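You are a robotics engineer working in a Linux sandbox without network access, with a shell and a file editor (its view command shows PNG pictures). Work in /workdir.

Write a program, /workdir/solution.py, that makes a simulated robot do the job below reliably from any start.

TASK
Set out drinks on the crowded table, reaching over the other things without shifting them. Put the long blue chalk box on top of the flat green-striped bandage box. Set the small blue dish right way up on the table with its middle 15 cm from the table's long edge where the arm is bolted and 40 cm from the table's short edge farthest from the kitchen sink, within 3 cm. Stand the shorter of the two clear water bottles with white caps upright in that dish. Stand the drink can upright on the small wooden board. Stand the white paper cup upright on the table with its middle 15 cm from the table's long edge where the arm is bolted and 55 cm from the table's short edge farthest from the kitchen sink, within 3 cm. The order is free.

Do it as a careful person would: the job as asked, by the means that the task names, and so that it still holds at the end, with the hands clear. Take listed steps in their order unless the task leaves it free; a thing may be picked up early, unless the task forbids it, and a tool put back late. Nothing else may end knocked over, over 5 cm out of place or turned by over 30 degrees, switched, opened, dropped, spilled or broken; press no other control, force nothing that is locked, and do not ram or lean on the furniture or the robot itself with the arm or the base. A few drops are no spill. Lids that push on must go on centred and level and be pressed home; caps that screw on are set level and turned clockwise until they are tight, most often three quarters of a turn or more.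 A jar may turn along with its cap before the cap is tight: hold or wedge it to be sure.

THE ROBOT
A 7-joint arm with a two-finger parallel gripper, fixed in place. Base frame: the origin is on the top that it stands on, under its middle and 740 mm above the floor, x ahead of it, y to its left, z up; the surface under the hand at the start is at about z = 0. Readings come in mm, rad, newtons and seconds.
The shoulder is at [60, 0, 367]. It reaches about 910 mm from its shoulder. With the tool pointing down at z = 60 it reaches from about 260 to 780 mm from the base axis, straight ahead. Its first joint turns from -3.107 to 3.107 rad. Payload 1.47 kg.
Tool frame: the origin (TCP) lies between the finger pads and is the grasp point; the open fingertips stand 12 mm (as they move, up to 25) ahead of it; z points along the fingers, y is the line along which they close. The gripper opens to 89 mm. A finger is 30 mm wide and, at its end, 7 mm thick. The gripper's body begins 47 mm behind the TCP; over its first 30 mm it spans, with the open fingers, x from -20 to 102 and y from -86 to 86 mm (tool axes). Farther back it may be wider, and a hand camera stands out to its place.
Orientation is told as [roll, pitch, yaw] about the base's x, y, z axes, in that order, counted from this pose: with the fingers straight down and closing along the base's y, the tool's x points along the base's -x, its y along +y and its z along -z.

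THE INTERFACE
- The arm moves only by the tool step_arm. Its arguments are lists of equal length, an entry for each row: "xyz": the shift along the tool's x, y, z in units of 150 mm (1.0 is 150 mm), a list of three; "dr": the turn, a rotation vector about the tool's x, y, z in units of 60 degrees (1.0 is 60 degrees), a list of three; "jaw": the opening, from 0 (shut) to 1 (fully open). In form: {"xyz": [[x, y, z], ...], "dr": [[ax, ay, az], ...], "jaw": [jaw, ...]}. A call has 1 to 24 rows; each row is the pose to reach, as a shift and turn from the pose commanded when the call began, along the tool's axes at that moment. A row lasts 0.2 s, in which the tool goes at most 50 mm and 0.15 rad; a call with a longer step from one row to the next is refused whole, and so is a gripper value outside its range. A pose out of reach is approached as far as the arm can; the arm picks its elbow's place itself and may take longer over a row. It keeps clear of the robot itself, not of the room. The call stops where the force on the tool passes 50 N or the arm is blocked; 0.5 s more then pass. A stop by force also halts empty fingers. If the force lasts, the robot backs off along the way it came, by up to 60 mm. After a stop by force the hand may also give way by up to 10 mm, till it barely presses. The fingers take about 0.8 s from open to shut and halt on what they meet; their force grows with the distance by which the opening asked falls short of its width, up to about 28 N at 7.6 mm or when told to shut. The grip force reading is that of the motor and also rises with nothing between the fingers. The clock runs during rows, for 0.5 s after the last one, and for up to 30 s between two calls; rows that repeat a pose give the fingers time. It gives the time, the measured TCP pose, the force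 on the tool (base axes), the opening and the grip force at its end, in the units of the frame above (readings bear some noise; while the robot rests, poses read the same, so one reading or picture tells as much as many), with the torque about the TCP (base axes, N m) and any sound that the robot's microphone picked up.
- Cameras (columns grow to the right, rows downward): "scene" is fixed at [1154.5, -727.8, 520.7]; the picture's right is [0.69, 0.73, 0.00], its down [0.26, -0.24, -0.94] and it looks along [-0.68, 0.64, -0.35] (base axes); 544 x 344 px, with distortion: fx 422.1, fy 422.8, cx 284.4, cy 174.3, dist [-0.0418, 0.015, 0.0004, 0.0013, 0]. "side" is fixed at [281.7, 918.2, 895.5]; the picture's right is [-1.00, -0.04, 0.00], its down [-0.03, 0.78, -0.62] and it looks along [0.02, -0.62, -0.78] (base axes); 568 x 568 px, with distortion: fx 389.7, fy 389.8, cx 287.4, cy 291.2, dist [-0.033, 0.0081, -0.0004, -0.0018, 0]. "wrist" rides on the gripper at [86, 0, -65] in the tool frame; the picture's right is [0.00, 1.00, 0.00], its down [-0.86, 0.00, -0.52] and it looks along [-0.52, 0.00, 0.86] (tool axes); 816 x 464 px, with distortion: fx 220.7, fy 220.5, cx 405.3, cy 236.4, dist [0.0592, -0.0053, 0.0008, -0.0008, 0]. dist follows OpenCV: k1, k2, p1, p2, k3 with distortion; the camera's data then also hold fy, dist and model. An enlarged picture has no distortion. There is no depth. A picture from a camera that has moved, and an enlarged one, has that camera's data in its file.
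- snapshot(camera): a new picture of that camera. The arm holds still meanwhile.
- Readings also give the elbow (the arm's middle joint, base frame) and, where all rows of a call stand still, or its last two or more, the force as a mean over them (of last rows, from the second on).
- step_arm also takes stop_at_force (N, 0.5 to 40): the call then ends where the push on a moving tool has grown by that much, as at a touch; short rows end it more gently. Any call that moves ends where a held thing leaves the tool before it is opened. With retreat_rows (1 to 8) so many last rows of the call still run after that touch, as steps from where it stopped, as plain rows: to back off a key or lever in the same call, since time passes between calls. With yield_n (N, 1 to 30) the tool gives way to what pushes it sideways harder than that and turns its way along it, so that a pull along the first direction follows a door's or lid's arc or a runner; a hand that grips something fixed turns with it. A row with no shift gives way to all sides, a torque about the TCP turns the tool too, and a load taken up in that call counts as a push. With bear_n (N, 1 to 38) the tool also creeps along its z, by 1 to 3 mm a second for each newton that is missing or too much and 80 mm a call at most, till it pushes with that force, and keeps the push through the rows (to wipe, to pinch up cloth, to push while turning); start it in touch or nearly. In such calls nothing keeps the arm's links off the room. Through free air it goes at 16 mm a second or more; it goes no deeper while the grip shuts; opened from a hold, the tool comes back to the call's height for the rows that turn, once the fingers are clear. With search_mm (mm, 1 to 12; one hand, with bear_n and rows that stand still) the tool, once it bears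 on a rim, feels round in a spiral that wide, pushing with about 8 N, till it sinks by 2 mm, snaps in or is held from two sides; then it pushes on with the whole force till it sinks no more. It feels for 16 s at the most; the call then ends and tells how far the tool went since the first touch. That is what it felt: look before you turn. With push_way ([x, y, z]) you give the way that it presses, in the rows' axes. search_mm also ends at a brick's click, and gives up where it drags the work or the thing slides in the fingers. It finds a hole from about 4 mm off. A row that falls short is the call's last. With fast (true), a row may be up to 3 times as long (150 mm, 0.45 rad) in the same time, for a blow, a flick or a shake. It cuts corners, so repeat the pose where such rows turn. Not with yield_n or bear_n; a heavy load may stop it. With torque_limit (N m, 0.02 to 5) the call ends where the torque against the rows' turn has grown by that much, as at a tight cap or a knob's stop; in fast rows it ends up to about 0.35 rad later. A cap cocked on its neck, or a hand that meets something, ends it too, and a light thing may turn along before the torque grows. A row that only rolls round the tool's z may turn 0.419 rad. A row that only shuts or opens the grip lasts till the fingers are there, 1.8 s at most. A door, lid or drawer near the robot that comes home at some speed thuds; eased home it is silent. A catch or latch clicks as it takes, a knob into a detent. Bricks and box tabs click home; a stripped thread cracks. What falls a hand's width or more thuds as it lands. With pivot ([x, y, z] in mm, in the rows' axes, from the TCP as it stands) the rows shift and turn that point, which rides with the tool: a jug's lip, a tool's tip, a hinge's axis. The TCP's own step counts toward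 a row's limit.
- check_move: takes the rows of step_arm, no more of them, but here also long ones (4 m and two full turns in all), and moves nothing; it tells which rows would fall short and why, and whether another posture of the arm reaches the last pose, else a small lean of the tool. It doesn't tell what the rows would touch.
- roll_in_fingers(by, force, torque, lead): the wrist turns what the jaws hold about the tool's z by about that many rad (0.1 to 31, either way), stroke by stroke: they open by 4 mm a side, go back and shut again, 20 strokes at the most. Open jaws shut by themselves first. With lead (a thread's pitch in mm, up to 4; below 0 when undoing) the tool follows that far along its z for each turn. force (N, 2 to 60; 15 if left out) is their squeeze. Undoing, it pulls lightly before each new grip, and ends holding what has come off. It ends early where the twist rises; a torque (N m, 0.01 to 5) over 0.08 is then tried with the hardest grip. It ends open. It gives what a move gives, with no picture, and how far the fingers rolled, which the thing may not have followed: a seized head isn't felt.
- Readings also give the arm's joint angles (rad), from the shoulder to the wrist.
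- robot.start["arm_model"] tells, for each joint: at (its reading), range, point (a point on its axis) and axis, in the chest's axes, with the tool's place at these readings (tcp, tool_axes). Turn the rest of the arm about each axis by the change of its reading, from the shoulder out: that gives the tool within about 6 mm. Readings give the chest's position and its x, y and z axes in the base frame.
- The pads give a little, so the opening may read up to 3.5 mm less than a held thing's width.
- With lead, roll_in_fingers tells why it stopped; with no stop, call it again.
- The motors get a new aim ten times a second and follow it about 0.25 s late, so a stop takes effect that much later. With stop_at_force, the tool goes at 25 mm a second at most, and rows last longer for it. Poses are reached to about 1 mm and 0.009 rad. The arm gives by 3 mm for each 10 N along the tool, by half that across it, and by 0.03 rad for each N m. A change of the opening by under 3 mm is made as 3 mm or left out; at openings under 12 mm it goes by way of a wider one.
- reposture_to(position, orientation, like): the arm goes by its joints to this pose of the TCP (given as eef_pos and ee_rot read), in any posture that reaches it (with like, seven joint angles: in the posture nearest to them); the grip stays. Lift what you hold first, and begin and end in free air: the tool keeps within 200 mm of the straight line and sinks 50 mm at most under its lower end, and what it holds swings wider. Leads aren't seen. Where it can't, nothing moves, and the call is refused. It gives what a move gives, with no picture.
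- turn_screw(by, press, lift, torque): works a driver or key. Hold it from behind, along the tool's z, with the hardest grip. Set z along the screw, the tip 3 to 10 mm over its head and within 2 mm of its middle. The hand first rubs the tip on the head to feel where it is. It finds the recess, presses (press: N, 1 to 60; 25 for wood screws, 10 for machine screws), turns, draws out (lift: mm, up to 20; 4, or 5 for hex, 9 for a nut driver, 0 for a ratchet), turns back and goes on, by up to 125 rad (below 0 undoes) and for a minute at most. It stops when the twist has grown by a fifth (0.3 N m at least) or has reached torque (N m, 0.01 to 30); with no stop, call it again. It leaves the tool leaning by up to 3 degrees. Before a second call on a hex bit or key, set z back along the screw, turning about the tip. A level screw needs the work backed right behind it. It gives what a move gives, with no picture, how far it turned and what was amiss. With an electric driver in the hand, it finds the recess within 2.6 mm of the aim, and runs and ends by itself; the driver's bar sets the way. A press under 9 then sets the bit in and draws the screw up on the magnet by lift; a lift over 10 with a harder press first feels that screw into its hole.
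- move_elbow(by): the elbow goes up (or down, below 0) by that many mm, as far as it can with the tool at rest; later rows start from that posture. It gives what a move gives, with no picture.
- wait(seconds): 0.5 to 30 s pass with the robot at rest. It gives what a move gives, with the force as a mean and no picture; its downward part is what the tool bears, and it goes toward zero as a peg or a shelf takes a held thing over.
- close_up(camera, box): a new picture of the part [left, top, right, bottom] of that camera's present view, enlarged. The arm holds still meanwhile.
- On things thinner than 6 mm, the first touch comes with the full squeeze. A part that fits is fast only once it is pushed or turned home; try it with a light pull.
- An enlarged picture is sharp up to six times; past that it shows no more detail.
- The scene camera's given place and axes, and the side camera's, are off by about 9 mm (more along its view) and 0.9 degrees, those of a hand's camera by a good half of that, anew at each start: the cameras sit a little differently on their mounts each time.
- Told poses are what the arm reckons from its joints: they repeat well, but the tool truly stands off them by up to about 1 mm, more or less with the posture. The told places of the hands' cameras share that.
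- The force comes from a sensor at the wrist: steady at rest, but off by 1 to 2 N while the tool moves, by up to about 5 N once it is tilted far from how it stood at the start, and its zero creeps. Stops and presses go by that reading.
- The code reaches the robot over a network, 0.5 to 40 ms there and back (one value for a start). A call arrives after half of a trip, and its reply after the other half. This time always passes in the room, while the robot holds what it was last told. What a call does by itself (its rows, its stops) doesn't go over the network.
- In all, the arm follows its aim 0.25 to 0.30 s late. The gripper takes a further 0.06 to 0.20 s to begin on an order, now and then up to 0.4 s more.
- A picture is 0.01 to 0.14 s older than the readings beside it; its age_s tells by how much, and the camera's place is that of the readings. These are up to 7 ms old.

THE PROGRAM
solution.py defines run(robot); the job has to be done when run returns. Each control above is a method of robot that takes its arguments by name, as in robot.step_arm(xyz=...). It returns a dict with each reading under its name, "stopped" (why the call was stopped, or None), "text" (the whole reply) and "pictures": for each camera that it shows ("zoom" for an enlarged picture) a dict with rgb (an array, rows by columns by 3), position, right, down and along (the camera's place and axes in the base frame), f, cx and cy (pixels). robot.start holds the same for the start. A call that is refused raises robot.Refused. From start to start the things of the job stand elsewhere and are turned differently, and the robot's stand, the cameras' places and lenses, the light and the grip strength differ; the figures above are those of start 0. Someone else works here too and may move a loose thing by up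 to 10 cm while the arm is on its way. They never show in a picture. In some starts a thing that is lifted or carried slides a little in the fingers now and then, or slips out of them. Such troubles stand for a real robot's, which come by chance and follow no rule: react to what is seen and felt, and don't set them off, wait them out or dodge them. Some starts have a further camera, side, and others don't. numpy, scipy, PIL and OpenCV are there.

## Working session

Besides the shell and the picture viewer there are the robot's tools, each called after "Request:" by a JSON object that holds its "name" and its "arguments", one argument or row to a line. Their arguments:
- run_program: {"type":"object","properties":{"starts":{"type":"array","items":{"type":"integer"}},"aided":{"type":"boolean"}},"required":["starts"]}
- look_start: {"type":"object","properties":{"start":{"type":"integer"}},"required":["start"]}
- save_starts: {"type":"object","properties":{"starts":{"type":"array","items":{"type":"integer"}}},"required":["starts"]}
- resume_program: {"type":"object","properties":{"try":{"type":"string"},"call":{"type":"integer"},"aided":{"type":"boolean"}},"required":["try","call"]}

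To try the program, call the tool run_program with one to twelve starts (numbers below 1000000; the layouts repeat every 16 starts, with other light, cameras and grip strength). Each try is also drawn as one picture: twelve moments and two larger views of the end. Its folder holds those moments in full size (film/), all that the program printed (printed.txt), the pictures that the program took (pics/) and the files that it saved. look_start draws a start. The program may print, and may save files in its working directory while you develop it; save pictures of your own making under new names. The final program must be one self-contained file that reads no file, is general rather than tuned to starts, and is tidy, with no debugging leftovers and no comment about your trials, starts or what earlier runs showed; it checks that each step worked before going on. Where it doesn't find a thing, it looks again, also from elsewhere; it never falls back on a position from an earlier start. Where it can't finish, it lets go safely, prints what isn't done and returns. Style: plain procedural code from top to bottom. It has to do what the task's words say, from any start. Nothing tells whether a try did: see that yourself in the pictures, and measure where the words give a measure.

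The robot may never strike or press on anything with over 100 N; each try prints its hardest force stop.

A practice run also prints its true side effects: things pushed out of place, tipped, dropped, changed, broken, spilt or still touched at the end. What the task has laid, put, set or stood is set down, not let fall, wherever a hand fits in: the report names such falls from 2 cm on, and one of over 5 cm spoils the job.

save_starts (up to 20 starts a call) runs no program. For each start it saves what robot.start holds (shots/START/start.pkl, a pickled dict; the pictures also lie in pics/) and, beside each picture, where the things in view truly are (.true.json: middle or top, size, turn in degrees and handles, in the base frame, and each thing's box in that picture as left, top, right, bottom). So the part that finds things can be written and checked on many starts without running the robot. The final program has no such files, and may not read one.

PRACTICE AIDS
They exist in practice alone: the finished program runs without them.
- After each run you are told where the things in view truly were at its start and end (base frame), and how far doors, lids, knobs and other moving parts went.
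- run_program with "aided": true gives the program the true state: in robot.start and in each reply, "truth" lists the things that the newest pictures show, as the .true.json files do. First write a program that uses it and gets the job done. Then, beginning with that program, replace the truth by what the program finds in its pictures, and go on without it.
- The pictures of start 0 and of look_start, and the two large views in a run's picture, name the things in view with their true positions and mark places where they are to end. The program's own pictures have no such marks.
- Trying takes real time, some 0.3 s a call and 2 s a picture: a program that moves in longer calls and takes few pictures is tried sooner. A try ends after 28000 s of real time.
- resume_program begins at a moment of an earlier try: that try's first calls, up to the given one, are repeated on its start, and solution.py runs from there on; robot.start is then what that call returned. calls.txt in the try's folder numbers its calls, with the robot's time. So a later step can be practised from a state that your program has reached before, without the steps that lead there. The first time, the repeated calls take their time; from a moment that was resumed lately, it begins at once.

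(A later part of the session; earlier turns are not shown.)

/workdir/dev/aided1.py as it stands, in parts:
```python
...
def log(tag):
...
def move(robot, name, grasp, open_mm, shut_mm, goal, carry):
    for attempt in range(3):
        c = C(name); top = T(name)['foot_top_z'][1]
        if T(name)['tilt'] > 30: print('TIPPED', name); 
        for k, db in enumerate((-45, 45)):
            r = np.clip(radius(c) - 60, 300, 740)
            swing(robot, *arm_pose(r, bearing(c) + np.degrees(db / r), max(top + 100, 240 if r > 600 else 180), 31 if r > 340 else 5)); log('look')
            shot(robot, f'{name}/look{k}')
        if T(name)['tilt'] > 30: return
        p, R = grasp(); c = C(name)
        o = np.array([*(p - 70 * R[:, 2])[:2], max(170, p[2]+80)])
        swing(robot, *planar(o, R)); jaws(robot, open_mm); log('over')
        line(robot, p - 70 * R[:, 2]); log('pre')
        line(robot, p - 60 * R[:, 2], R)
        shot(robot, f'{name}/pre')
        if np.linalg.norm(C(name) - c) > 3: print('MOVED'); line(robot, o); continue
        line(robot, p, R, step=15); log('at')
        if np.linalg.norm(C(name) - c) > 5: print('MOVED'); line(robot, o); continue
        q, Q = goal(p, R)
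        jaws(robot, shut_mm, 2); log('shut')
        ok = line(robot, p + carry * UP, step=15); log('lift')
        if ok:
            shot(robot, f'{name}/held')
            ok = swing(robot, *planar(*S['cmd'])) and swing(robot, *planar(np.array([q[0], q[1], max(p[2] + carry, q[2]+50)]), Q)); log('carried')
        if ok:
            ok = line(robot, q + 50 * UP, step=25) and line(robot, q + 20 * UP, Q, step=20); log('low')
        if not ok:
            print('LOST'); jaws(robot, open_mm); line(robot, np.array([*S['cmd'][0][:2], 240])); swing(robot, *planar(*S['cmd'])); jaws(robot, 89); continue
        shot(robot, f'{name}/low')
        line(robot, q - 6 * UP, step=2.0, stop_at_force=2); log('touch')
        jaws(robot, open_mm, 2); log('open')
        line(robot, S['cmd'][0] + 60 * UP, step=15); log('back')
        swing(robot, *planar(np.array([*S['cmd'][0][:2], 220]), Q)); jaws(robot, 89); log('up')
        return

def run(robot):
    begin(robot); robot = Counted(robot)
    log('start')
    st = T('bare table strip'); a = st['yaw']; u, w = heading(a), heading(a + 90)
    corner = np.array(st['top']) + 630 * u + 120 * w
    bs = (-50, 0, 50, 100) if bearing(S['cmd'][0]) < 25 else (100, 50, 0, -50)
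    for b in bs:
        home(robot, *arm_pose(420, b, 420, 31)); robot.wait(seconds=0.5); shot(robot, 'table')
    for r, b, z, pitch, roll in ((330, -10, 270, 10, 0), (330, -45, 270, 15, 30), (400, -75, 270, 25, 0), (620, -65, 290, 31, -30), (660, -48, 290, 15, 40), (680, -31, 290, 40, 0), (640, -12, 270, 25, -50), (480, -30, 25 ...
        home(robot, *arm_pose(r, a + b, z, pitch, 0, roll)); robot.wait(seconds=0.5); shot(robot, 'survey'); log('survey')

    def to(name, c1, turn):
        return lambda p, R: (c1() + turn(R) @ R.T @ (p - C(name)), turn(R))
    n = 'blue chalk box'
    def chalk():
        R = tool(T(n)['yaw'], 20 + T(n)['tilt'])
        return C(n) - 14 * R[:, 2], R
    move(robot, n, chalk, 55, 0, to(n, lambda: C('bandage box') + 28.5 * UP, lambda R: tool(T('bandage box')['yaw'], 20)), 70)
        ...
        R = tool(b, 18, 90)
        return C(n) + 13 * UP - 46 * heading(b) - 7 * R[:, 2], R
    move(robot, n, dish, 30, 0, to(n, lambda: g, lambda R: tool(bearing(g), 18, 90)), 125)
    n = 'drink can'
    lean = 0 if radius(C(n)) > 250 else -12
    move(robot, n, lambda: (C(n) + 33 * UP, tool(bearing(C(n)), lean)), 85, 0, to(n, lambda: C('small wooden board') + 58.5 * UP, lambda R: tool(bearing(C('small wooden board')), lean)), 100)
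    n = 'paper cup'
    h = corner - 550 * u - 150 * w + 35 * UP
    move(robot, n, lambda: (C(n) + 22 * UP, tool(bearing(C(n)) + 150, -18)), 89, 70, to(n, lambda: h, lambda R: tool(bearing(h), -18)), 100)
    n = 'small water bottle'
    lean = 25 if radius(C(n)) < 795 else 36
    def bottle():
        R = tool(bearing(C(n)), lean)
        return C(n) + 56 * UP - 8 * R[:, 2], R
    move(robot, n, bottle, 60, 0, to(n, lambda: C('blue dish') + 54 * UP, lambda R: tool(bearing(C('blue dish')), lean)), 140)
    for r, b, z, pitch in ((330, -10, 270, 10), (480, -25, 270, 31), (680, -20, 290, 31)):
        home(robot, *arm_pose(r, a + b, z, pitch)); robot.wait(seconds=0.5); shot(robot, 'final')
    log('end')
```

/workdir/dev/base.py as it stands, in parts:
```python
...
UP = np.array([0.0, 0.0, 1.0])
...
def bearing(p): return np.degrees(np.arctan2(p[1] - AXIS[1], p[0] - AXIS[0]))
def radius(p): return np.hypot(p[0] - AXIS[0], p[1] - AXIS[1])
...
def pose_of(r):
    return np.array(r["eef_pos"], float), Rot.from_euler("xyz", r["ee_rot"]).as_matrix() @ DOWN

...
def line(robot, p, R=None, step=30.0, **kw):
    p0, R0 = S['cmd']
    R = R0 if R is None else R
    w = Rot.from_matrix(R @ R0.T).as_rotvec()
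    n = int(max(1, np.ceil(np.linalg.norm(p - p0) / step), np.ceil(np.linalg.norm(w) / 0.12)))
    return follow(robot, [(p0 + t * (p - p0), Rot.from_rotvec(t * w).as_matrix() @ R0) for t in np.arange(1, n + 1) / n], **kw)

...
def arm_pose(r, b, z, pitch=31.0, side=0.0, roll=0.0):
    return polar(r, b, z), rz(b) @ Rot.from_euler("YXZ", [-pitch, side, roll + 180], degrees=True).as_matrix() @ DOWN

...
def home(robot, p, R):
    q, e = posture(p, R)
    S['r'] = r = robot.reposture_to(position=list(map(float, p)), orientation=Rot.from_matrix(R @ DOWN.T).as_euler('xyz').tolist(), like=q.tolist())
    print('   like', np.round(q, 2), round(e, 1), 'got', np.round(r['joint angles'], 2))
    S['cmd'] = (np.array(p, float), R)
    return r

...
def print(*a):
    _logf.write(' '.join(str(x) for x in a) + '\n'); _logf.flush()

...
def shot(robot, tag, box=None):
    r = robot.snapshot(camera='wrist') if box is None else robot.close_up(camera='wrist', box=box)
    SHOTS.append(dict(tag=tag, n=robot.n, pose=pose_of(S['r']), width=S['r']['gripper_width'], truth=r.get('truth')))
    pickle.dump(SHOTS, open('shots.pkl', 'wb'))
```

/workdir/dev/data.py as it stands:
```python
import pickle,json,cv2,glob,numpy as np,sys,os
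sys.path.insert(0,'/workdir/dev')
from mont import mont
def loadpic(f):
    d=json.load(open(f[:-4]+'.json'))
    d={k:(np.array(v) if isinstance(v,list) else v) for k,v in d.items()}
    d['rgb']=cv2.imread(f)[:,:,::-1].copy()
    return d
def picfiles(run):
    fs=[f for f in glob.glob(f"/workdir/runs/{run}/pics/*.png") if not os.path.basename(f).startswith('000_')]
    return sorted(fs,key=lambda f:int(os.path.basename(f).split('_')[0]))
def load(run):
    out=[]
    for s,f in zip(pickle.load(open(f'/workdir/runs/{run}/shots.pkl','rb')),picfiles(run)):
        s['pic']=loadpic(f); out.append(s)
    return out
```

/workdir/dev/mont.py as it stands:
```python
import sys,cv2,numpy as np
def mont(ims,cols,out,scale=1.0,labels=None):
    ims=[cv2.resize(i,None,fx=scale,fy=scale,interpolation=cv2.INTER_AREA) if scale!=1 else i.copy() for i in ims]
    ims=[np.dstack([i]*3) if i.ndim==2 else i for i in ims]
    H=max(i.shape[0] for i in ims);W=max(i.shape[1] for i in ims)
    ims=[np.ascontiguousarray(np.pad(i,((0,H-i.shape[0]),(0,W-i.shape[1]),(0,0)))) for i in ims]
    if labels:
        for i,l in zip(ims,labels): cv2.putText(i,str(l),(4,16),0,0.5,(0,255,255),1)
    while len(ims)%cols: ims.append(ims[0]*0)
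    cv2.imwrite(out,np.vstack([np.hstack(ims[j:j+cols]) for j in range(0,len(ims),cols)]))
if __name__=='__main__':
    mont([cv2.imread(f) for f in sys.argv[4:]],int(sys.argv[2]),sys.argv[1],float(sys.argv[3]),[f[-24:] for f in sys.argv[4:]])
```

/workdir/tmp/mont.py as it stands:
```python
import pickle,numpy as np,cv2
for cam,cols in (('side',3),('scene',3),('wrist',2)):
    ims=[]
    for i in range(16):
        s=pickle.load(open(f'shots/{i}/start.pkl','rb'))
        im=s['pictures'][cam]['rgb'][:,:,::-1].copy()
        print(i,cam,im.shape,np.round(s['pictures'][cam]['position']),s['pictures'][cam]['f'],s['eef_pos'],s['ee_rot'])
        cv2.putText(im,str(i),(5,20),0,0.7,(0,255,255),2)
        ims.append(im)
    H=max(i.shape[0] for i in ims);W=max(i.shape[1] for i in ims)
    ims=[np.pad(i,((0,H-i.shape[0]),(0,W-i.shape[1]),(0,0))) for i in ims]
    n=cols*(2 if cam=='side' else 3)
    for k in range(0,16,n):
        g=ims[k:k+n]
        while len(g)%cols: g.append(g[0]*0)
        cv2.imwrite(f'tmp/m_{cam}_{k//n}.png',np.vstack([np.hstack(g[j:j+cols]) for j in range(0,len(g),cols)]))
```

View /workdir/tmp/a.png

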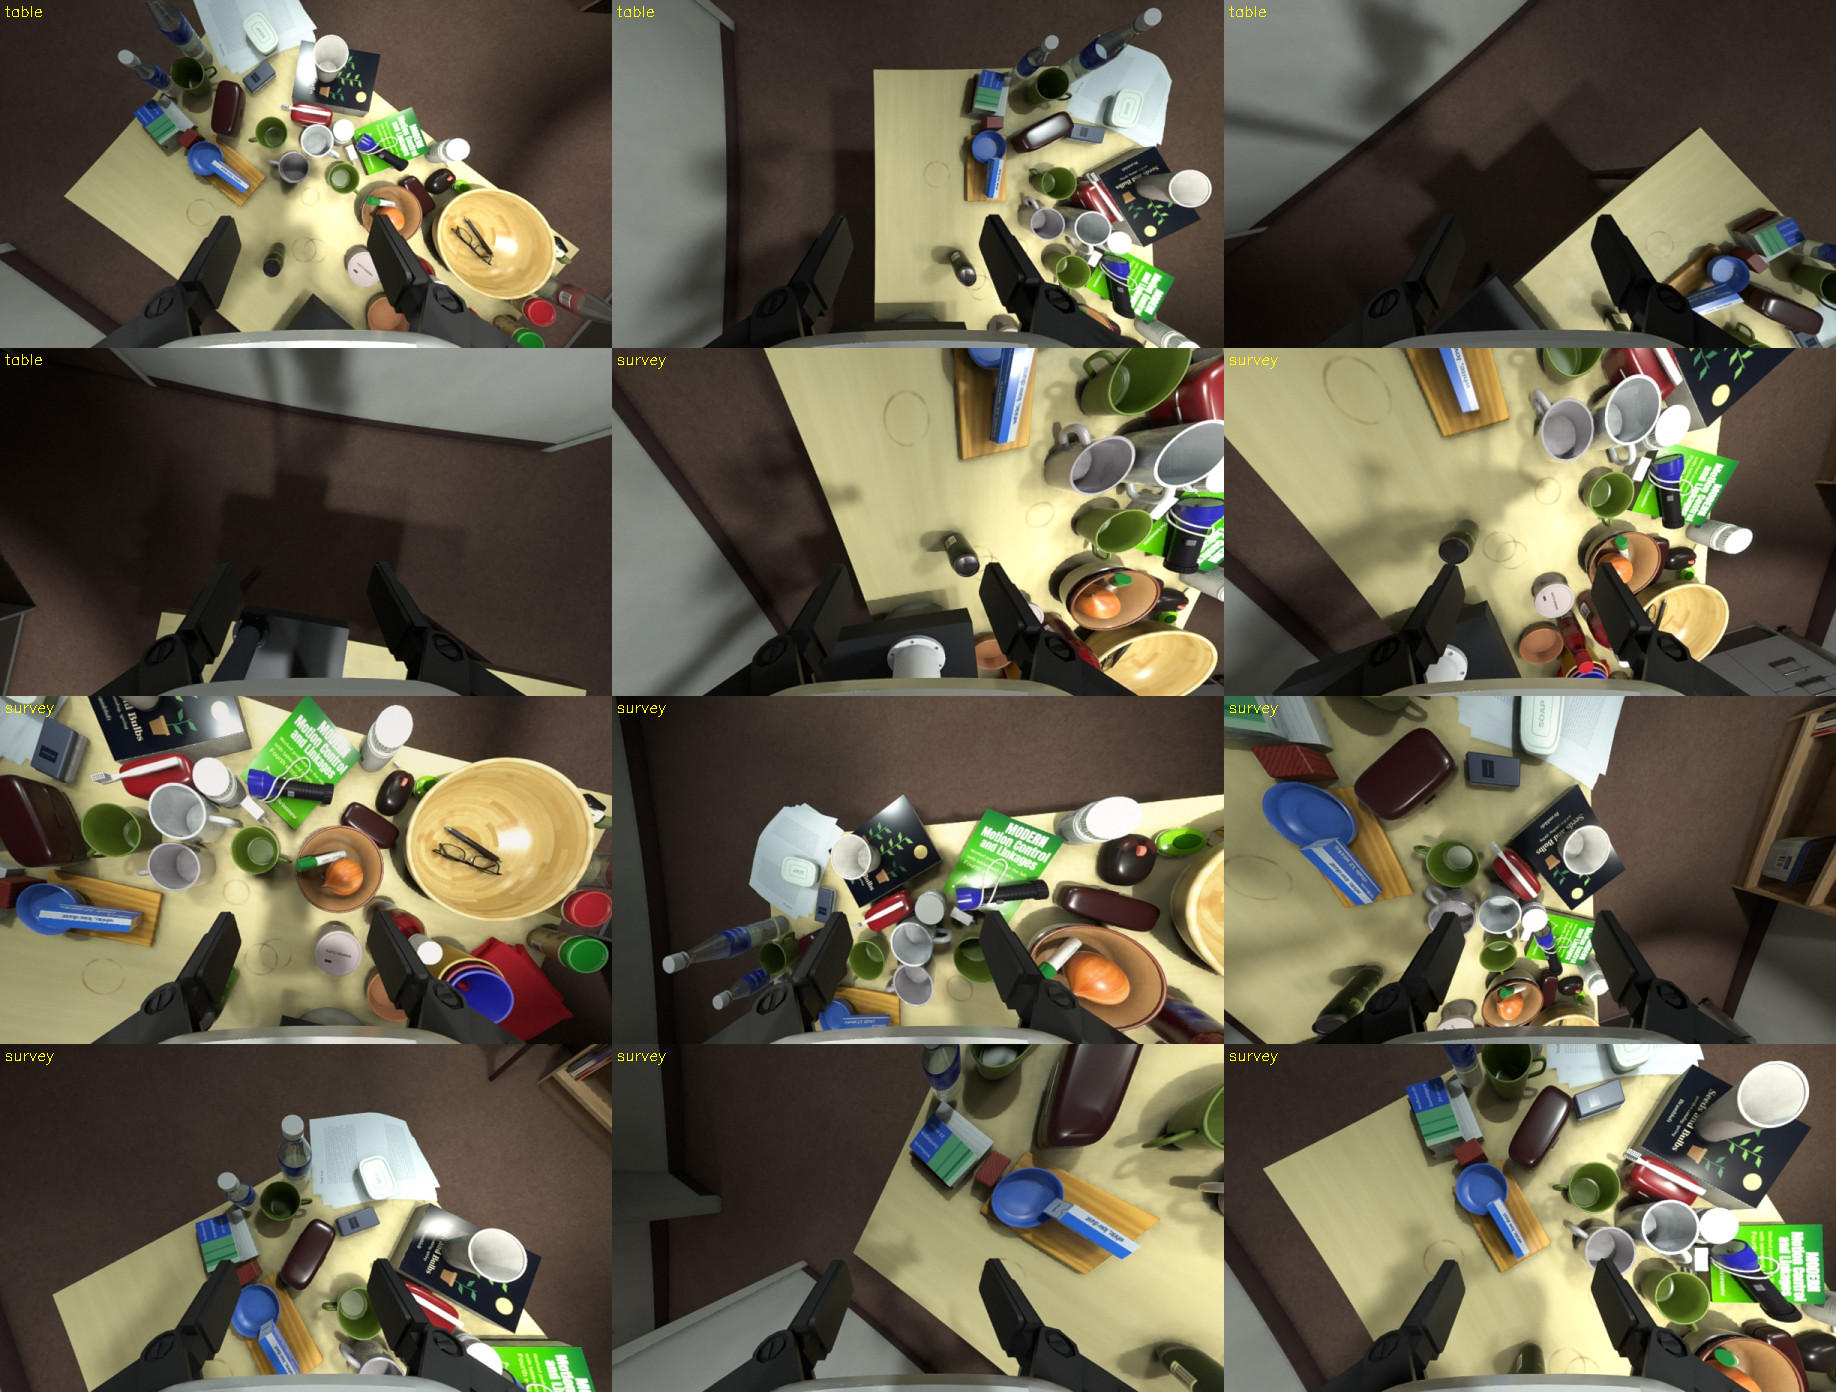

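View /workdir/tmp/b.png

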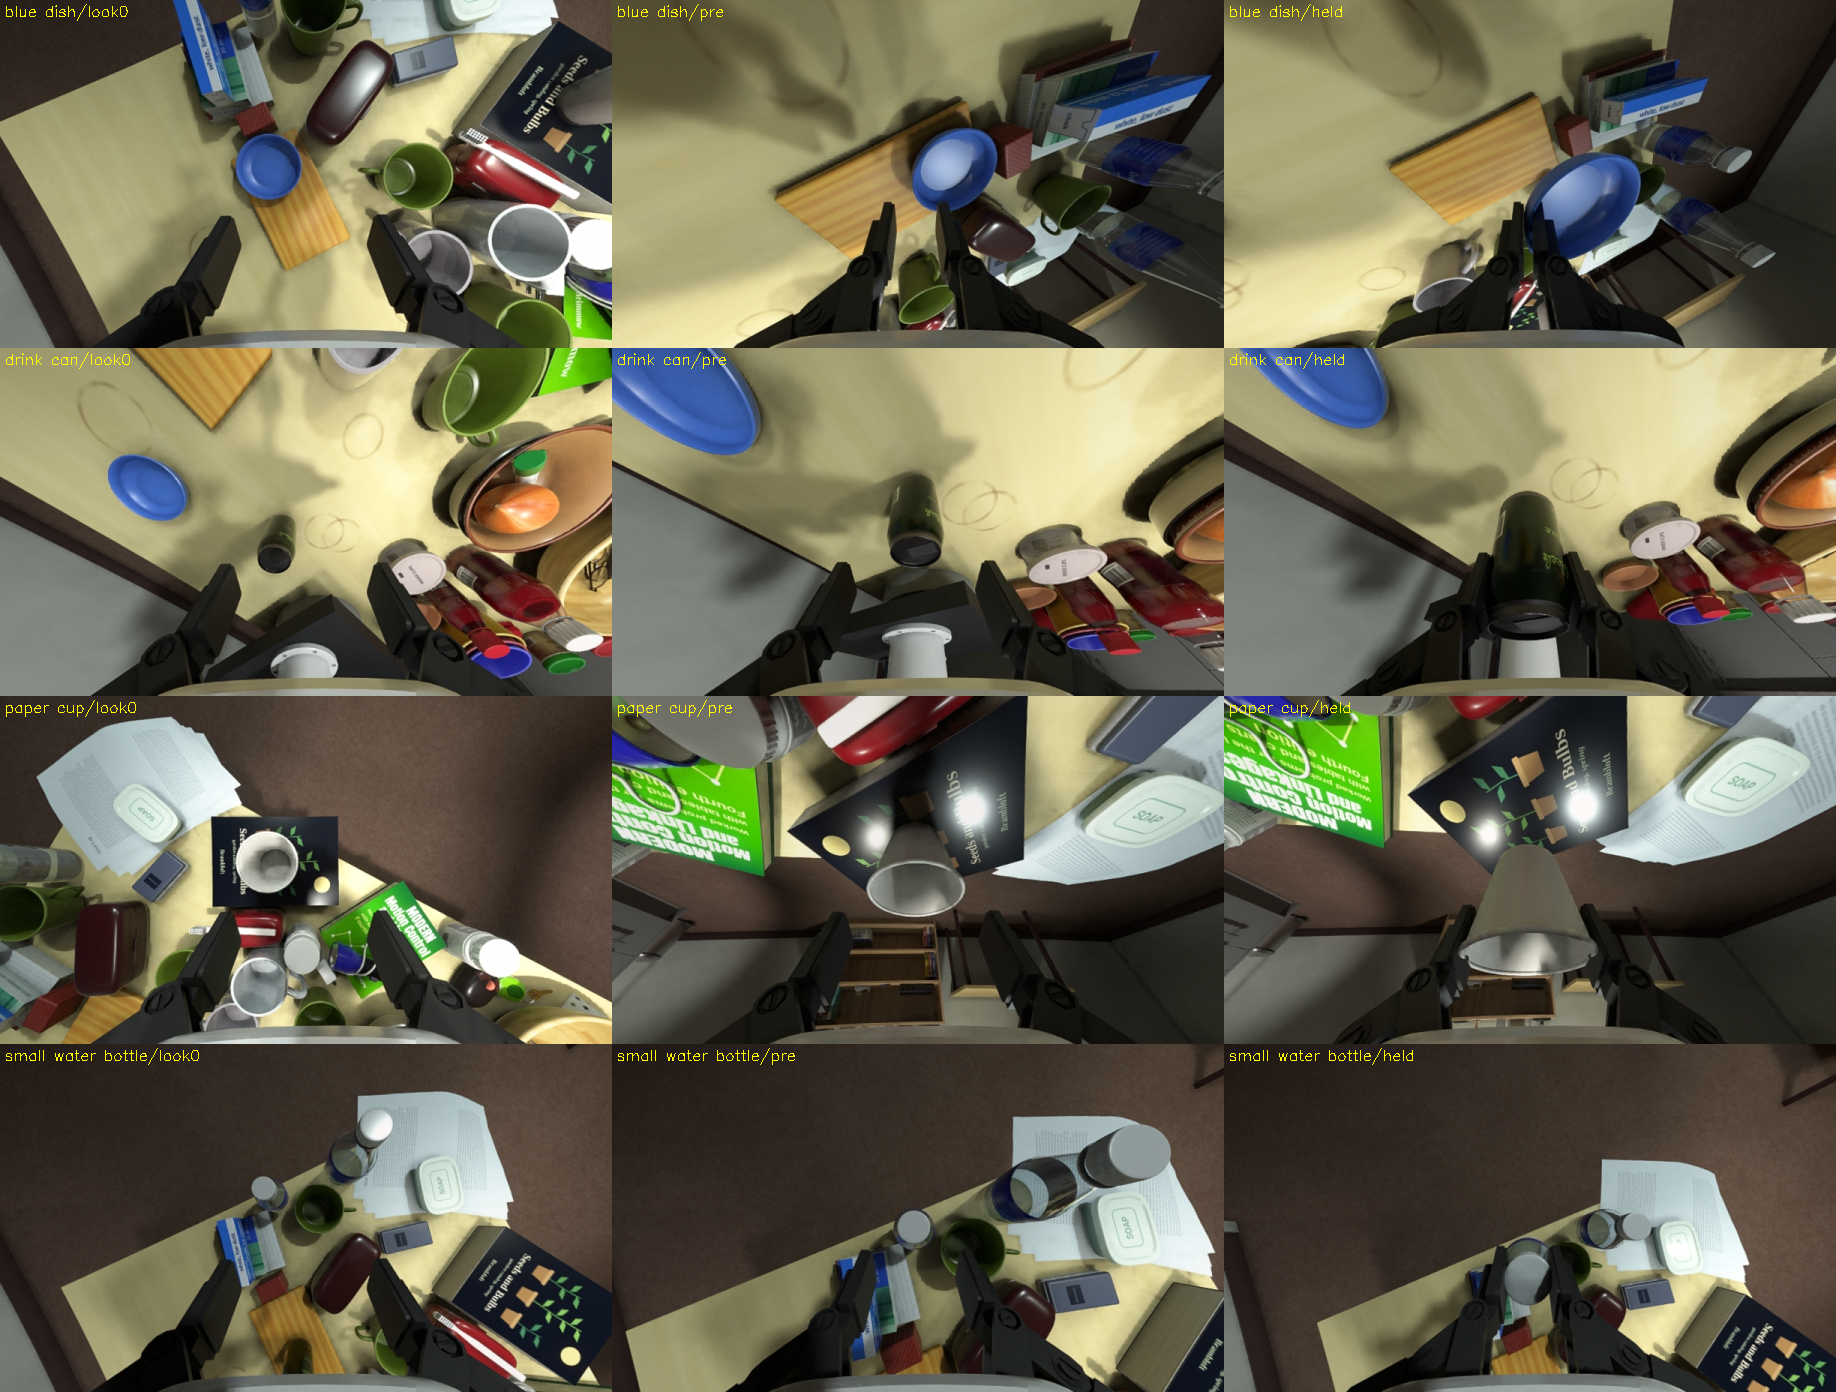

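```bash
cd /workdir; cat > dev/cal0.py <<'E'
import sys,time,itertools; sys.path.insert(0,'dev')
from data import *
from scipy.spatial.transform import Rotation as Rot
from scipy.optimize import least_squares
def view(pic):
    K=np.array([[pic['f'],0,pic['cx']],[0,pic.get('fy',pic['f']),pic['cy']],[0,0,1]])
    K2=K.copy();K2[1,1]=K[0,0]
    rgb=cv2.undistort(pic['rgb'],K,pic['dist'],None,K2) if 'dist' in pic else pic['rgb']
    return dict(rgb=rgb,f=pic['f'],c=np.array([pic['cx'],pic['cy']]),P=pic['position'],A=Rot.from_matrix(np.c_[pic['right'],pic['down'],pic['along']]).as_matrix())
def proj(v,X):
    q=(X-v['P'])@v['A']
    return q[...,:2]/np.maximum(q[...,2:],1)*v['f']+v['c']
def feats(v):
    s=1.3
    g=np.arange(-450,450,s); c=v['P']+v['A'][:,2]*(v['P'][2]-40)/-v['A'][2,2]
    X=np.dstack([*np.meshgrid(c[0]+g,c[1]+g),np.full((len(g),)*2,40.)])
    uv=proj(v,X).astype(np.float32)
    im=cv2.remap(cv2.cvtColor(v['rgb'],cv2.COLOR_RGB2GRAY),uv,None,cv2.INTER_CUBIC)
    m=np.zeros(v['rgb'].shape[:2],np.uint8);m[15:275,40:-40]=1
    m=cv2.remap(m,uv,None,cv2.INTER_NEAREST)
    im=(255*np.sqrt(im/255)).astype(np.uint8)
    k,d=cv2.SIFT_create(1500,contrastThreshold=0.02,enable_precise_upscale=True).detectAndCompute(im,m)
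    p=np.array([a.pt for a in k]).reshape(-1,2)
    W=np.c_[c[:2]-450+p*s,np.full(len(p),40)]
    r=(W-v['P'])@v['A']
    return r/np.linalg.norm(r,axis=1)[:,None],d
def calibrate(V):
    F=[feats(v) for v in V]
    M=[]
    for i,j in itertools.combinations(range(len(V)),2):
        if len(F[i][0])<5 or len(F[j][0])<5: continue
        for a,b in cv2.BFMatcher().knnMatch(F[i][1],F[j][1],k=2):
            if a.distance<0.7*b.distance: M.append([i,j,*F[i][0][a.queryIdx],*F[j][0][a.trainIdx]])
    M=np.array(M);I=M[:,0].astype(int);J=M[:,1].astype(int)
    P=np.array([v['P'] for v in V]);A=np.array([v['A'] for v in V])
    def res(x,k):
        P2=P+A@x[:3];A2=A@Rot.from_rotvec(x[3:]/300).as_matrix()
        a=np.einsum('nij,nj->ni',A2[I[k]],M[k,2:5]);b=np.einsum('nij,nj->ni',A2[J[k]],M[k,5:8])
        n=np.cross(a,b);n/=np.linalg.norm(n,axis=1)[:,None]
        return ((P2[I[k]]-P2[J[k]])*n).sum(1)
    x=np.zeros(6);al=np.ones(len(M),bool)
    for th,sc in((25,3),(4,1),(2,.5)):
        k=abs(res(x,al))<th
        f=least_squares(lambda x:np.r_[res(x,k),x/10],x,loss='cauchy',f_scale=sc);x=f.x
    print(len(M),k.sum(),'med0',np.median(abs(res(x*0,k))).round(2),'med',np.median(abs(res(x,k))).round(2),x[:3].round(2),np.degrees(x[3:]/300).round(2))
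    return x
for run in sys.argv[1:]:
    S=load(run)
    t=time.time()
    V=[view(s['pic']) for s in S if s['tag'] in('table','survey')]
    calibrate(V);print(time.time()-t)
    calibrate(V[4:]);calibrate(V[0::2]);calibrate(V[1::2])
E
python3 dev/cal0.py 008_start7 008_start10
```

```text
1437 778 med0 1.74 med 0.33 [-0.2  -0.67 -4.93] [-0.05  0.36  0.48]
1.2209722995758057
849 462 med0 1.8 med 0.23 [ 0.07 -0.06 -3.72] [0.11 0.32 0.42]
309 141 med0 1.62 med 0.26 [-0.83  0.13 -6.27] [-0.05  0.4   0.55]
286 159 med0 1.6 med 0.18 [ 0.65  1.61 -6.81] [-0.03  0.27  0.36]
1205 574 med0 3.53 med 0.25 [-1.1   7.72  2.79] [-0.07  0.33 -0.54]
1.1622862815856934
657 310 med0 3.49 med 0.22 [-0.94  7.88  2.85] [-0.04  0.31 -0.55]
275 112 med0 4.79 med 0.27 [1.45 6.57 4.18] [-0.01  0.16 -0.63]
195 97 med0 3.26 med 0.18 [ 1.49 10.6  -2.84] [-0.44  0.04 -0.81]
```

```bash
cd /workdir; python3 - <<'E'
s=open('dev/base.py').read()
s+='''
def swing(robot, p, R):
    try:
        r = home(robot, p, R)
    except robot.Refused as e:
        print('   !! REFUSED', e); return False
    if r['stopped']:
        print('   !! stopped', r['stopped']); S['cmd'] = pose_of(r); return False
    return True

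CAM = np.array([86.0, 0, -65]); CAMA = np.array([[0, 1, 0], [-.856, 0, -.517], [-.517, 0, .856]]).T
def zoom(robot, tag, c, half):
    p, R = S['cmd']
    q = (c - p - R @ CAM) @ (R @ CAMA)
    uv = q[:2] / q[2] * 220.7 + [405, 236]; h = min(half / q[2] * 220.7, 230)
    robot.wait(seconds=0.5)
    shot(robot, tag, [int(max(0, uv[0] - h)), int(max(0, uv[1] - h)), int(min(816, uv[0] + h)), int(min(464, uv[1] + h))])
FULL = [0, 0, 816, 464]
'''
open('dev/base.py','w').write(s)
s=open('dev/aided1.py').read()
s=s.replace("""            r = np.clip(radius(c) - 60, 300, 740)
            swing(robot, *arm_pose(r, bearing(c) + np.degrees(db / r), max(top + 100, 240 if r > 600 else 180), 31 if r > 340 else 5)); log('look')
            shot(robot, f'{name}/look{k}')""","""            r = np.clip(radius(c) - 70 + dr, 260, 720)
            swing(robot, *arm_pose(r, bearing(c) + np.degrees(db / r), 250, np.interp(r, [260, 340, 650, 720], [0, 15, 15, 22]))); log('look')
            zoom(robot, f'{name}/look{k}', c, 130)""")
s=s.replace("for k, db in enumerate((-45, 45)):","for k, (db, dr) in enumerate(((-70, 20), (70, 20), (0, -80))):")
s=s.replace("shot(robot, f'{name}/pre')","zoom(robot, f'{name}/pre', c, 110)")
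s=s.replace("shot(robot, f'{name}/held')","pass")
s=s.replace("shot(robot, f'{name}/low')","robot.wait(seconds=0.5); shot(robot, f'{name}/low', FULL)")
s=s.replace("line(robot, q + 50 * UP, step=25) and line(robot, q + 20 * UP, Q, step=20)","line(robot, q + 50 * UP, step=25) and line(robot, q + 35 * UP, Q, step=20)")
s=s.replace("step=2.0, stop_at_force=2","step=3.0, stop_at_force=2")
s=s.replace("shot(robot, 'table')","shot(robot, 'table', FULL)").replace("shot(robot, 'survey')","shot(robot, 'survey', [82, 0, 734, 367])").replace("shot(robot, 'final')","shot(robot, 'final', [82, 0, 734, 367])")
s=s.replace("bs = (-50, 0, 50, 100) if bearing(S['cmd'][0]) < 25 else (100, 50, 0, -50)","bs = (-15, 30, 75) if bearing(S['cmd'][0]) < 30 else (75, 30, -15)")
i=s.index("((330, -10, 270, 10, 0)");j=s.index(":\n",i)
s=s[:i]+"((340, -5, 330, 15, 40), (320, -50, 330, 10, 0), (420, -78, 340, 25, -60), (600, -58, 340, 20, 0), (560, -42, 340, 0, 130), (690, -28, 330, 25, 0), (620, -10, 330, 20, 70), (450, -28, 340, 35, 0))"+s[j:]
s=s.replace("89, 70, to(","89, 66, to(")
open('dev/aided1.py','w').write(s)
E
cat dev/base.py dev/aided1.py > solution.py
```

```text
(no output)
```

Request:
{"name": "run_program", "arguments": {
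  "starts": [10,9,2,1,8,5],
  "aided": true
}}

```text
start 10: the program ran to its end; ended at 226 s after 211 calls; force stops 0; side effects: small water tipped; small water was dropped, not set down; picture: runs/009_start10/film.png
truly, at the start (base frame, mm): blue chalk box middle [469.0, -226.0, 43.0], turned -2.0 degrees; bandage box middle [718.0, -216.0, 31.0], turned -12.0 degrees; blue dish middle [558.0, -218.0, 24.0], turned 0.0 degrees; bare table strip top [170.0, 0.0, 0.0], turned 0.0 degrees; small water bottle middle [776.0, -312.0, 63.0], turned -50.0 degrees; drink can middle [159.0, -160.0, 53.0], turned 68.0 degrees; small wooden board middle [498.0, -222.0, 6.0], turned 0.0 degrees; paper cup middle [443.0, -626.0, 80.0], turned -27.0 degrees; marker cap middle [118.0, -425.0, 72.0], turned -69.0 degrees; vitamin bottle cap middle [302.0, -521.0, 71.0], turned 105.0 degrees; green cup middle [201.0, -423.0, 29.0], turned 176.0 degrees; white mug middle [321.0, -455.0, 42.0], turned -173.0 degrees; low grey mug middle [360.0, -351.0, 32.0], turned 25.0 degrees; flashlight switch middle [175.0, -537.0, 60.0], slid to -0.0 (shut 0.0, open 7.0); white charger middle [235.0, -496.0, 20.0], turned -29.0 degrees; vitamin bottle middle [302.0, -521.0, 37.0], turned 105.0 degrees
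truly, at the end (base frame, mm): blue chalk box middle [717.0, -216.0, 59.0], turned -12.0 degrees; bandage box middle [718.0, -216.0, 31.0], turned -12.0 degrees; blue dish middle [400.0, -31.0, 13.0], turned 23.0 degrees; bare table strip top [170.0, 0.0, 0.0], turned 0.0 degrees; small water bottle middle [767.0, -247.0, -716.0], turned 130.0 degrees; drink can middle [498.0, -222.0, 64.0], turned 100.0 degrees; small wooden board middle [498.0, -222.0, 6.0], turned 0.0 degrees; paper cup middle [250.0, -30.0, 35.0], turned -133.0 degrees; water bottle cap middle [764.0, -438.0, 186.0], turned -35.0 degrees; red wooden block middle [629.0, -232.0, 21.0], turned 0.0 degrees; white memo pad middle [716.0, -226.0, 10.0], turned -8.0 degrees; large glasses case lid middle [597.0, -368.0, 45.0], turned to -0.0 degrees (shut 0.0, open 108.0); green cup middle [716.0, -387.0, 29.0], turned -117.0 degrees; water bottle middle [764.0, -438.0, 94.0], turned -35.0 degrees; large glasses case middle [597.0, -368.0, 14.0], turned -62.0 degrees; green cup middle [461.0, -382.0, 29.0], turned 55.0 degrees
truly, parts that move: flashlight switch slides from 0 (shut) to 7 (open) mm: -0 at the start, -0 to -0 on the way, -0 at the end; red tin lid turns from 0 (shut) to 108 (open) degrees: -0 at the start, -0 to -0 on the way, -0 at the end; thick catalog cover turns from 0 (shut) to 175 (open) degrees: -0 at the start, -0 to -0 on the way, -0 at the end; large glasses case lid turns from 0 (shut) to 108 (open) degrees: -0 at the start, -0 to -0 on the way, -0 at the end; phone lid turns from 0 (shut) to 155 (open) degrees: -0 at the start, -0 to -0 on the way, -0 at the end

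start 9: the program ran to its end; ended at 212 s after 183 calls; force stops 0; side effects: drink can tipped; paper cup is still touched; picture: runs/009_start9/film.png
truly, at the start (base frame, mm): blue chalk box middle [226.0, 469.0, 43.0], turned 88.0 degrees; bandage box middle [216.0, 718.0, 31.0], turned 78.0 degrees; blue dish middle [218.0, 558.0, 24.0], turned 90.0 degrees; bare table strip top [0.0, 170.0, 0.0], turned 90.0 degrees; small water bottle middle [312.0, 776.0, 63.0], turned 40.0 degrees; drink can middle [242.0, 181.0, 53.0], turned 23.0 degrees; small wooden board middle [222.0, 498.0, 6.0], turned 90.0 degrees; paper cup middle [626.0, 443.0, 80.0], turned 63.0 degrees; low grey mug middle [351.0, 360.0, 32.0], turned 115.0 degrees; green cup middle [382.0, 461.0, 29.0], turned 145.0 degrees; white mug middle [455.0, 321.0, 42.0], turned -83.0 degrees; toothbrush middle [500.0, 419.0, 69.0], turned 117.0 degrees; large glasses case lid middle [368.0, 597.0, 45.0], turned to -0.0 degrees (shut 0.0, open 108.0); red tin lid middle [505.0, 399.0, 52.0], turned to -0.0 degrees (shut 0.0, open 108.0); vitamin bottle cap middle [521.0, 302.0, 71.0], turned -165.0 degrees; green cup middle [423.0, 201.0, 29.0], turned -94.0 degrees
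truly, at the end (base frame, mm): blue chalk box middle [216.0, 717.0, 59.0], turned 78.0 degrees; bandage box middle [216.0, 718.0, 31.0], turned 78.0 degrees; blue dish middle [31.0, 402.0, 13.0], turned 110.0 degrees; bare table strip top [0.0, 170.0, 0.0], turned 90.0 degrees; small water bottle middle [32.0, 403.0, 67.0], turned 65.0 degrees; drink can middle [267.0, 250.0, 27.0], turned -19.0 degrees; small wooden board middle [222.0, 498.0, 6.0], turned 90.0 degrees; paper cup middle [25.0, 246.0, 39.0], turned -25.0 degrees; water bottle cap middle [438.0, 764.0, 186.0], turned 55.0 degrees; large glasses case lid middle [368.0, 597.0, 45.0], turned to -0.0 degrees (shut 0.0, open 108.0); red wooden block middle [232.0, 629.0, 21.0], turned 90.0 degrees; water bottle middle [438.0, 764.0, 94.0], turned 55.0 degrees; green cup middle [386.0, 716.0, 29.0], turned -27.0 degrees; large glasses case middle [368.0, 597.0, 14.0], turned 28.0 degrees; white memo pad middle [226.0, 716.0, 10.0], turned 82.0 degrees; green cup middle [382.0, 461.0, 29.0], turned 145.0 degrees
truly, parts that move: large glasses case lid turns from 0 (shut) to 108 (open) degrees: -0 at the start, -0 to -0 on the way, -0 at the end; red tin lid turns from 0 (shut) to 108 (open) degrees: -0 at the start, -0 to -0 on the way, -0 at the end; flashlight switch slides from 0 (shut) to 7 (open) mm: -0 at the start, -0 to -0 on the way, -0 at the end; small glasses case lid turns from 0 (shut) to 108 (open) degrees: -0 at the start, -0 to -0 on the way, -0 at the end; thick catalog cover turns from 0 (shut) to 175 (open) degrees: -0 at the start, -0 to -0 on the way, -0 at the end; phone lid turns from 0 (shut) to 155 (open) degrees: -0 at the start, -0 to -0 on the way, -0 at the end

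start 2: the program ran to its end; ended at 222 s after 187 calls; force stops 0; side effects: none; picture: runs/009_start2/film.png
truly, at the start (base frame, mm): blue chalk box middle [526.0, 207.0, 43.0], turned 43.0 degrees; bandage box middle [696.0, 390.0, 31.0], turned 33.0 degrees; blue dish middle [584.0, 276.0, 24.0], turned 45.0 degrees; bare table strip top [156.0, 156.0, 0.0], turned 45.0 degrees; small water bottle middle [805.0, 363.0, 63.0], turned -5.0 degrees; drink can middle [376.0, 197.0, 53.0], turned 137.0 degrees; small wooden board middle [545.0, 230.0, 6.0], turned 45.0 degrees; paper cup middle [791.0, -94.0, 80.0], turned 18.0 degrees; marker cap middle [419.0, -182.0, 72.0], turned -24.0 degrees; flashlight switch middle [539.0, -221.0, 60.0], slid to -0.0 (shut 0.0, open 7.0); green marker middle [407.0, -218.0, 47.0], turned -24.0 degrees; green cup middle [477.0, -122.0, 29.0], turned -139.0 degrees; vitamin bottle cap middle [617.0, -120.0, 71.0], turned 150.0 degrees; onion middle [359.0, -226.0, 48.0], turned 77.0 degrees; cherry drink bottle cap middle [235.0, -265.0, 145.0], turned 60.0 degrees; flashlight middle [550.0, -223.0, 47.0], turned 146.0 degrees
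truly, at the end (base frame, mm): blue chalk box middle [698.0, 390.0, 59.0], turned 33.0 degrees; bandage box middle [696.0, 390.0, 31.0], turned 33.0 degrees; blue dish middle [341.0, 297.0, 13.0], turned 64.0 degrees; bare table strip top [156.0, 156.0, 0.0], turned 45.0 degrees; small water bottle middle [342.0, 297.0, 67.0], turned 15.0 degrees; drink can middle [545.0, 230.0, 64.0], turned 131.0 degrees; small wooden board middle [545.0, 230.0, 6.0], turned 45.0 degrees; paper cup middle [233.0, 190.0, 35.0], turned -79.0 degrees; water bottle cap middle [885.0, 266.0, 186.0], turned 10.0 degrees; large glasses case lid middle [718.0, 197.0, 45.0], turned to -0.0 degrees (shut 0.0, open 108.0); red wooden block middle [644.0, 316.0, 21.0], turned 45.0 degrees; large glasses case middle [718.0, 197.0, 14.0], turned -17.0 degrees; green cup middle [815.0, 268.0, 29.0], turned -72.0 degrees; white memo pad middle [702.0, 382.0, 10.0], turned 37.0 degrees; water bottle middle [885.0, 266.0, 94.0], turned 10.0 degrees; green cup middle [632.0, 91.0, 29.0], turned 100.0 degrees
truly, parts that move: flashlight switch slides from 0 (shut) to 7 (open) mm: -0 at the start, -0 to -0 on the way, -0 at the end; red tin lid turns from 0 (shut) to 108 (open) degrees: -0 at the start, -0 to -0 on the way, -0 at the end; large glasses case lid turns from 0 (shut) to 108 (open) degrees: -0 at the start, -0 to -0 on the way, -0 at the end; thick catalog cover turns from 0 (shut) to 175 (open) degrees: -0 at the start, -0 to -0 on the way, -0 at the end

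start 1: the program ran to its end; ended at 222 s after 187 calls; force stops 0; side effects: none; picture: runs/009_start1/film.png
truly, at the start (base frame, mm): blue chalk box middle [491.0, 172.0, 43.0], turned 43.0 degrees; bandage box middle [661.0, 355.0, 31.0], turned 33.0 degrees; blue dish middle [549.0, 240.0, 24.0], turned 45.0 degrees; bare table strip top [120.0, 120.0, 0.0], turned 45.0 degrees; small water bottle middle [769.0, 328.0, 63.0], turned -5.0 degrees; drink can middle [307.0, 109.0, 53.0], turned -79.0 degrees; small wooden board middle [509.0, 195.0, 6.0], turned 45.0 degrees; paper cup middle [756.0, -130.0, 80.0], turned 18.0 degrees; red wooden block middle [609.0, 281.0, 21.0], turned 45.0 degrees
truly, at the end (base frame, mm): blue chalk box middle [657.0, 352.0, 59.0], turned 34.0 degrees; bandage box middle [661.0, 355.0, 31.0], turned 33.0 degrees; blue dish middle [305.0, 261.0, 13.0], turned 65.0 degrees; bare table strip top [120.0, 120.0, 0.0], turned 45.0 degrees; small water bottle middle [306.0, 260.0, 67.0], turned 17.0 degrees; drink can middle [510.0, 195.0, 64.0], turned -76.0 degrees; small wooden board middle [509.0, 195.0, 6.0], turned 45.0 degrees; paper cup middle [197.0, 155.0, 35.0], turned -75.0 degrees; water bottle cap middle [850.0, 230.0, 186.0], turned 10.0 degrees; large glasses case lid middle [682.0, 162.0, 45.0], turned to -0.0 degrees (shut 0.0, open 108.0); red wooden block middle [609.0, 281.0, 21.0], turned 45.0 degrees; water bottle middle [850.0, 230.0, 94.0], turned 10.0 degrees; green cup middle [779.0, 232.0, 29.0], turned -72.0 degrees; white memo pad middle [666.0, 346.0, 10.0], turned 37.0 degrees; large glasses case middle [682.0, 162.0, 14.0], turned -17.0 degrees; phone lid middle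 [779.0, 66.0, 18.0], turned to -0.0 degrees (shut 0.0, open 155.0)
truly, parts that move: flashlight switch slides from 0 (shut) to 7 (open) mm: -0 at the start, -0 to -0 on the way, -0 at the end; red tin lid turns from 0 (shut) to 108 (open) degrees: -0 at the start, -0 to -0 on the way, -0 at the end; thick catalog cover turns from 0 (shut) to 175 (open) degrees: -0 at the start, -0 to -0 on the way, -0 at the end; large glasses case lid turns from 0 (shut) to 108 (open) degrees: -0 at the start, -0 to -0 on the way, -0 at the end; phone lid turns from 0 (shut) to 155 (open) degrees: -0 at the start, -0 to -0 on the way, -0 at the end

start 8: the program ran to its end; ended at 270 s after 238 calls; force stops 0; side effects: drink can tipped; drink can was dropped, not set down; drink can was let fall 12 cm into its place; picture: runs/009_start8/film.png
truly, at the start (base frame, mm): blue chalk box middle [469.0, -226.0, 43.0], turned -2.0 degrees; bandage box middle [718.0, -216.0, 31.0], turned -12.0 degrees; blue dish middle [558.0, -218.0, 24.0], turned 0.0 degrees; bare table strip top [170.0, 0.0, 0.0], turned 0.0 degrees; small water bottle middle [776.0, -312.0, 63.0], turned -50.0 degrees; drink can middle [216.0, -175.0, 53.0], turned 90.0 degrees; small wooden board middle [498.0, -222.0, 6.0], turned 0.0 degrees; paper cup middle [443.0, -626.0, 80.0], turned -27.0 degrees; red wooden block middle [629.0, -232.0, 21.0], turned 0.0 degrees
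truly, at the end (base frame, mm): blue chalk box middle [718.0, -216.0, 59.0], turned -12.0 degrees; bandage box middle [719.0, -216.0, 31.0], turned -12.0 degrees; blue dish middle [400.0, -30.0, 13.0], turned 18.0 degrees; bare table strip top [170.0, 0.0, 0.0], turned 0.0 degrees; small water bottle middle [400.0, -30.0, 67.0], turned -32.0 degrees; drink can middle [146.0, -207.0, 27.0], turned 114.0 degrees; small wooden board middle [498.0, -222.0, 6.0], turned 0.0 degrees; paper cup middle [250.0, -29.0, 35.0], turned -135.0 degrees; water bottle cap middle [764.0, -438.0, 186.0], turned -35.0 degrees; red wooden block middle [629.0, -232.0, 21.0], turned 0.0 degrees; white memo pad middle [716.0, -226.0, 10.0], turned -8.0 degrees; large glasses case lid middle [597.0, -368.0, 45.0], turned to -0.0 degrees (shut 0.0, open 108.0); green cup middle [716.0, -387.0, 29.0], turned -117.0 degrees; water bottle middle [764.0, -438.0, 94.0], turned -35.0 degrees; large glasses case middle [597.0, -368.0, 14.0], turned -62.0 degrees; green cup middle [461.0, -382.0, 29.0], turned 55.0 degrees
truly, parts that move: flashlight switch slides from 0 (shut) to 7 (open) mm: -0 at the start, -0 to -0 on the way, -0 at the end; red tin lid turns from 0 (shut) to 108 (open) degrees: -0 at the start, -0 to -0 on the way, -0 at the end; thick catalog cover turns from 0 (shut) to 175 (open) degrees: -0 at the start, -0 to -0 on the way, -0 at the end; large glasses case lid turns from 0 (shut) to 108 (open) degrees: -0 at the start, -0 to -0 on the way, -0 at the end; phone lid turns from 0 (shut) to 155 (open) degrees: -0 at the start, -0 to -0 on the way, -0 at the end

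start 5: the program ran to its end; ended at 263 s after 230 calls; force stops 0; side effects: paper cup was dropped, not set down; paper cup was let fall 10 cm into its place; picture: runs/009_start5/film.png
truly, at the start (base frame, mm): blue chalk box middle [526.0, 207.0, 43.0], turned 43.0 degrees; bandage box middle [696.0, 390.0, 31.0], turned 33.0 degrees; blue dish middle [584.0, 276.0, 24.0], turned 45.0 degrees; bare table strip top [156.0, 156.0, 0.0], turned 45.0 degrees; small water bottle middle [805.0, 363.0, 63.0], turned -5.0 degrees; drink can middle [338.0, 61.0, 53.0], turned -171.0 degrees; small wooden board middle [545.0, 230.0, 6.0], turned 45.0 degrees; paper cup middle [791.0, -94.0, 80.0], turned 18.0 degrees; red wooden block middle [644.0, 316.0, 21.0], turned 45.0 degrees; low grey mug middle [538.0, 41.0, 32.0], turned 70.0 degrees; green cup middle [632.0, 91.0, 29.0], turned 100.0 degrees; large glasses case lid middle [718.0, 197.0, 45.0], turned to -0.0 degrees (shut 0.0, open 108.0); white memo pad middle [702.0, 382.0, 10.0], turned 37.0 degrees
truly, at the end (base frame, mm): blue chalk box middle [697.0, 391.0, 59.0], turned 33.0 degrees; bandage box middle [696.0, 390.0, 31.0], turned 33.0 degrees; blue dish middle [341.0, 300.0, 13.0], turned 66.0 degrees; bare table strip top [156.0, 156.0, 0.0], turned 45.0 degrees; small water bottle middle [343.0, 300.0, 67.0], turned 16.0 degrees; drink can middle [545.0, 230.0, 64.0], turned -158.0 degrees; small wooden board middle [545.0, 230.0, 6.0], turned 45.0 degrees; paper cup middle [766.0, -134.0, 80.0], turned 11.0 degrees; water bottle cap middle [885.0, 266.0, 186.0], turned 10.0 degrees; large glasses case lid middle [718.0, 197.0, 45.0], turned to -0.0 degrees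 (shut 0.0, open 108.0); red wooden block middle [644.0, 316.0, 21.0], turned 45.0 degrees; large glasses case middle [718.0, 197.0, 14.0], turned -17.0 degrees; white memo pad middle [702.0, 382.0, 10.0], turned 37.0 degrees; green cup middle [815.0, 268.0, 29.0], turned -72.0 degrees; water bottle middle [885.0, 266.0, 94.0], turned 10.0 degrees; green cup middle [632.0, 91.0, 29.0], turned 100.0 degrees
truly, parts that move: large glasses case lid turns from 0 (shut) to 108 (open) degrees: -0 at the start, -0 to -0 on the way, -0 at the end; flashlight switch slides from 0 (shut) to 7 (open) mm: -0 at the start, -0 to -0 on the way, -0 at the end; red tin lid turns from 0 (shut) to 108 (open) degrees: -0 at the start, -0 to -0 on the way, -0 at the end; thick catalog cover turns from 0 (shut) to 175 (open) degrees: -0 at the start, -0 to -0 on the way, -0 at the end; phone lid turns from 0 (shut) to 155 (open) degrees: -0 at the start, -0 to -0 on the way, -0 at the end
```

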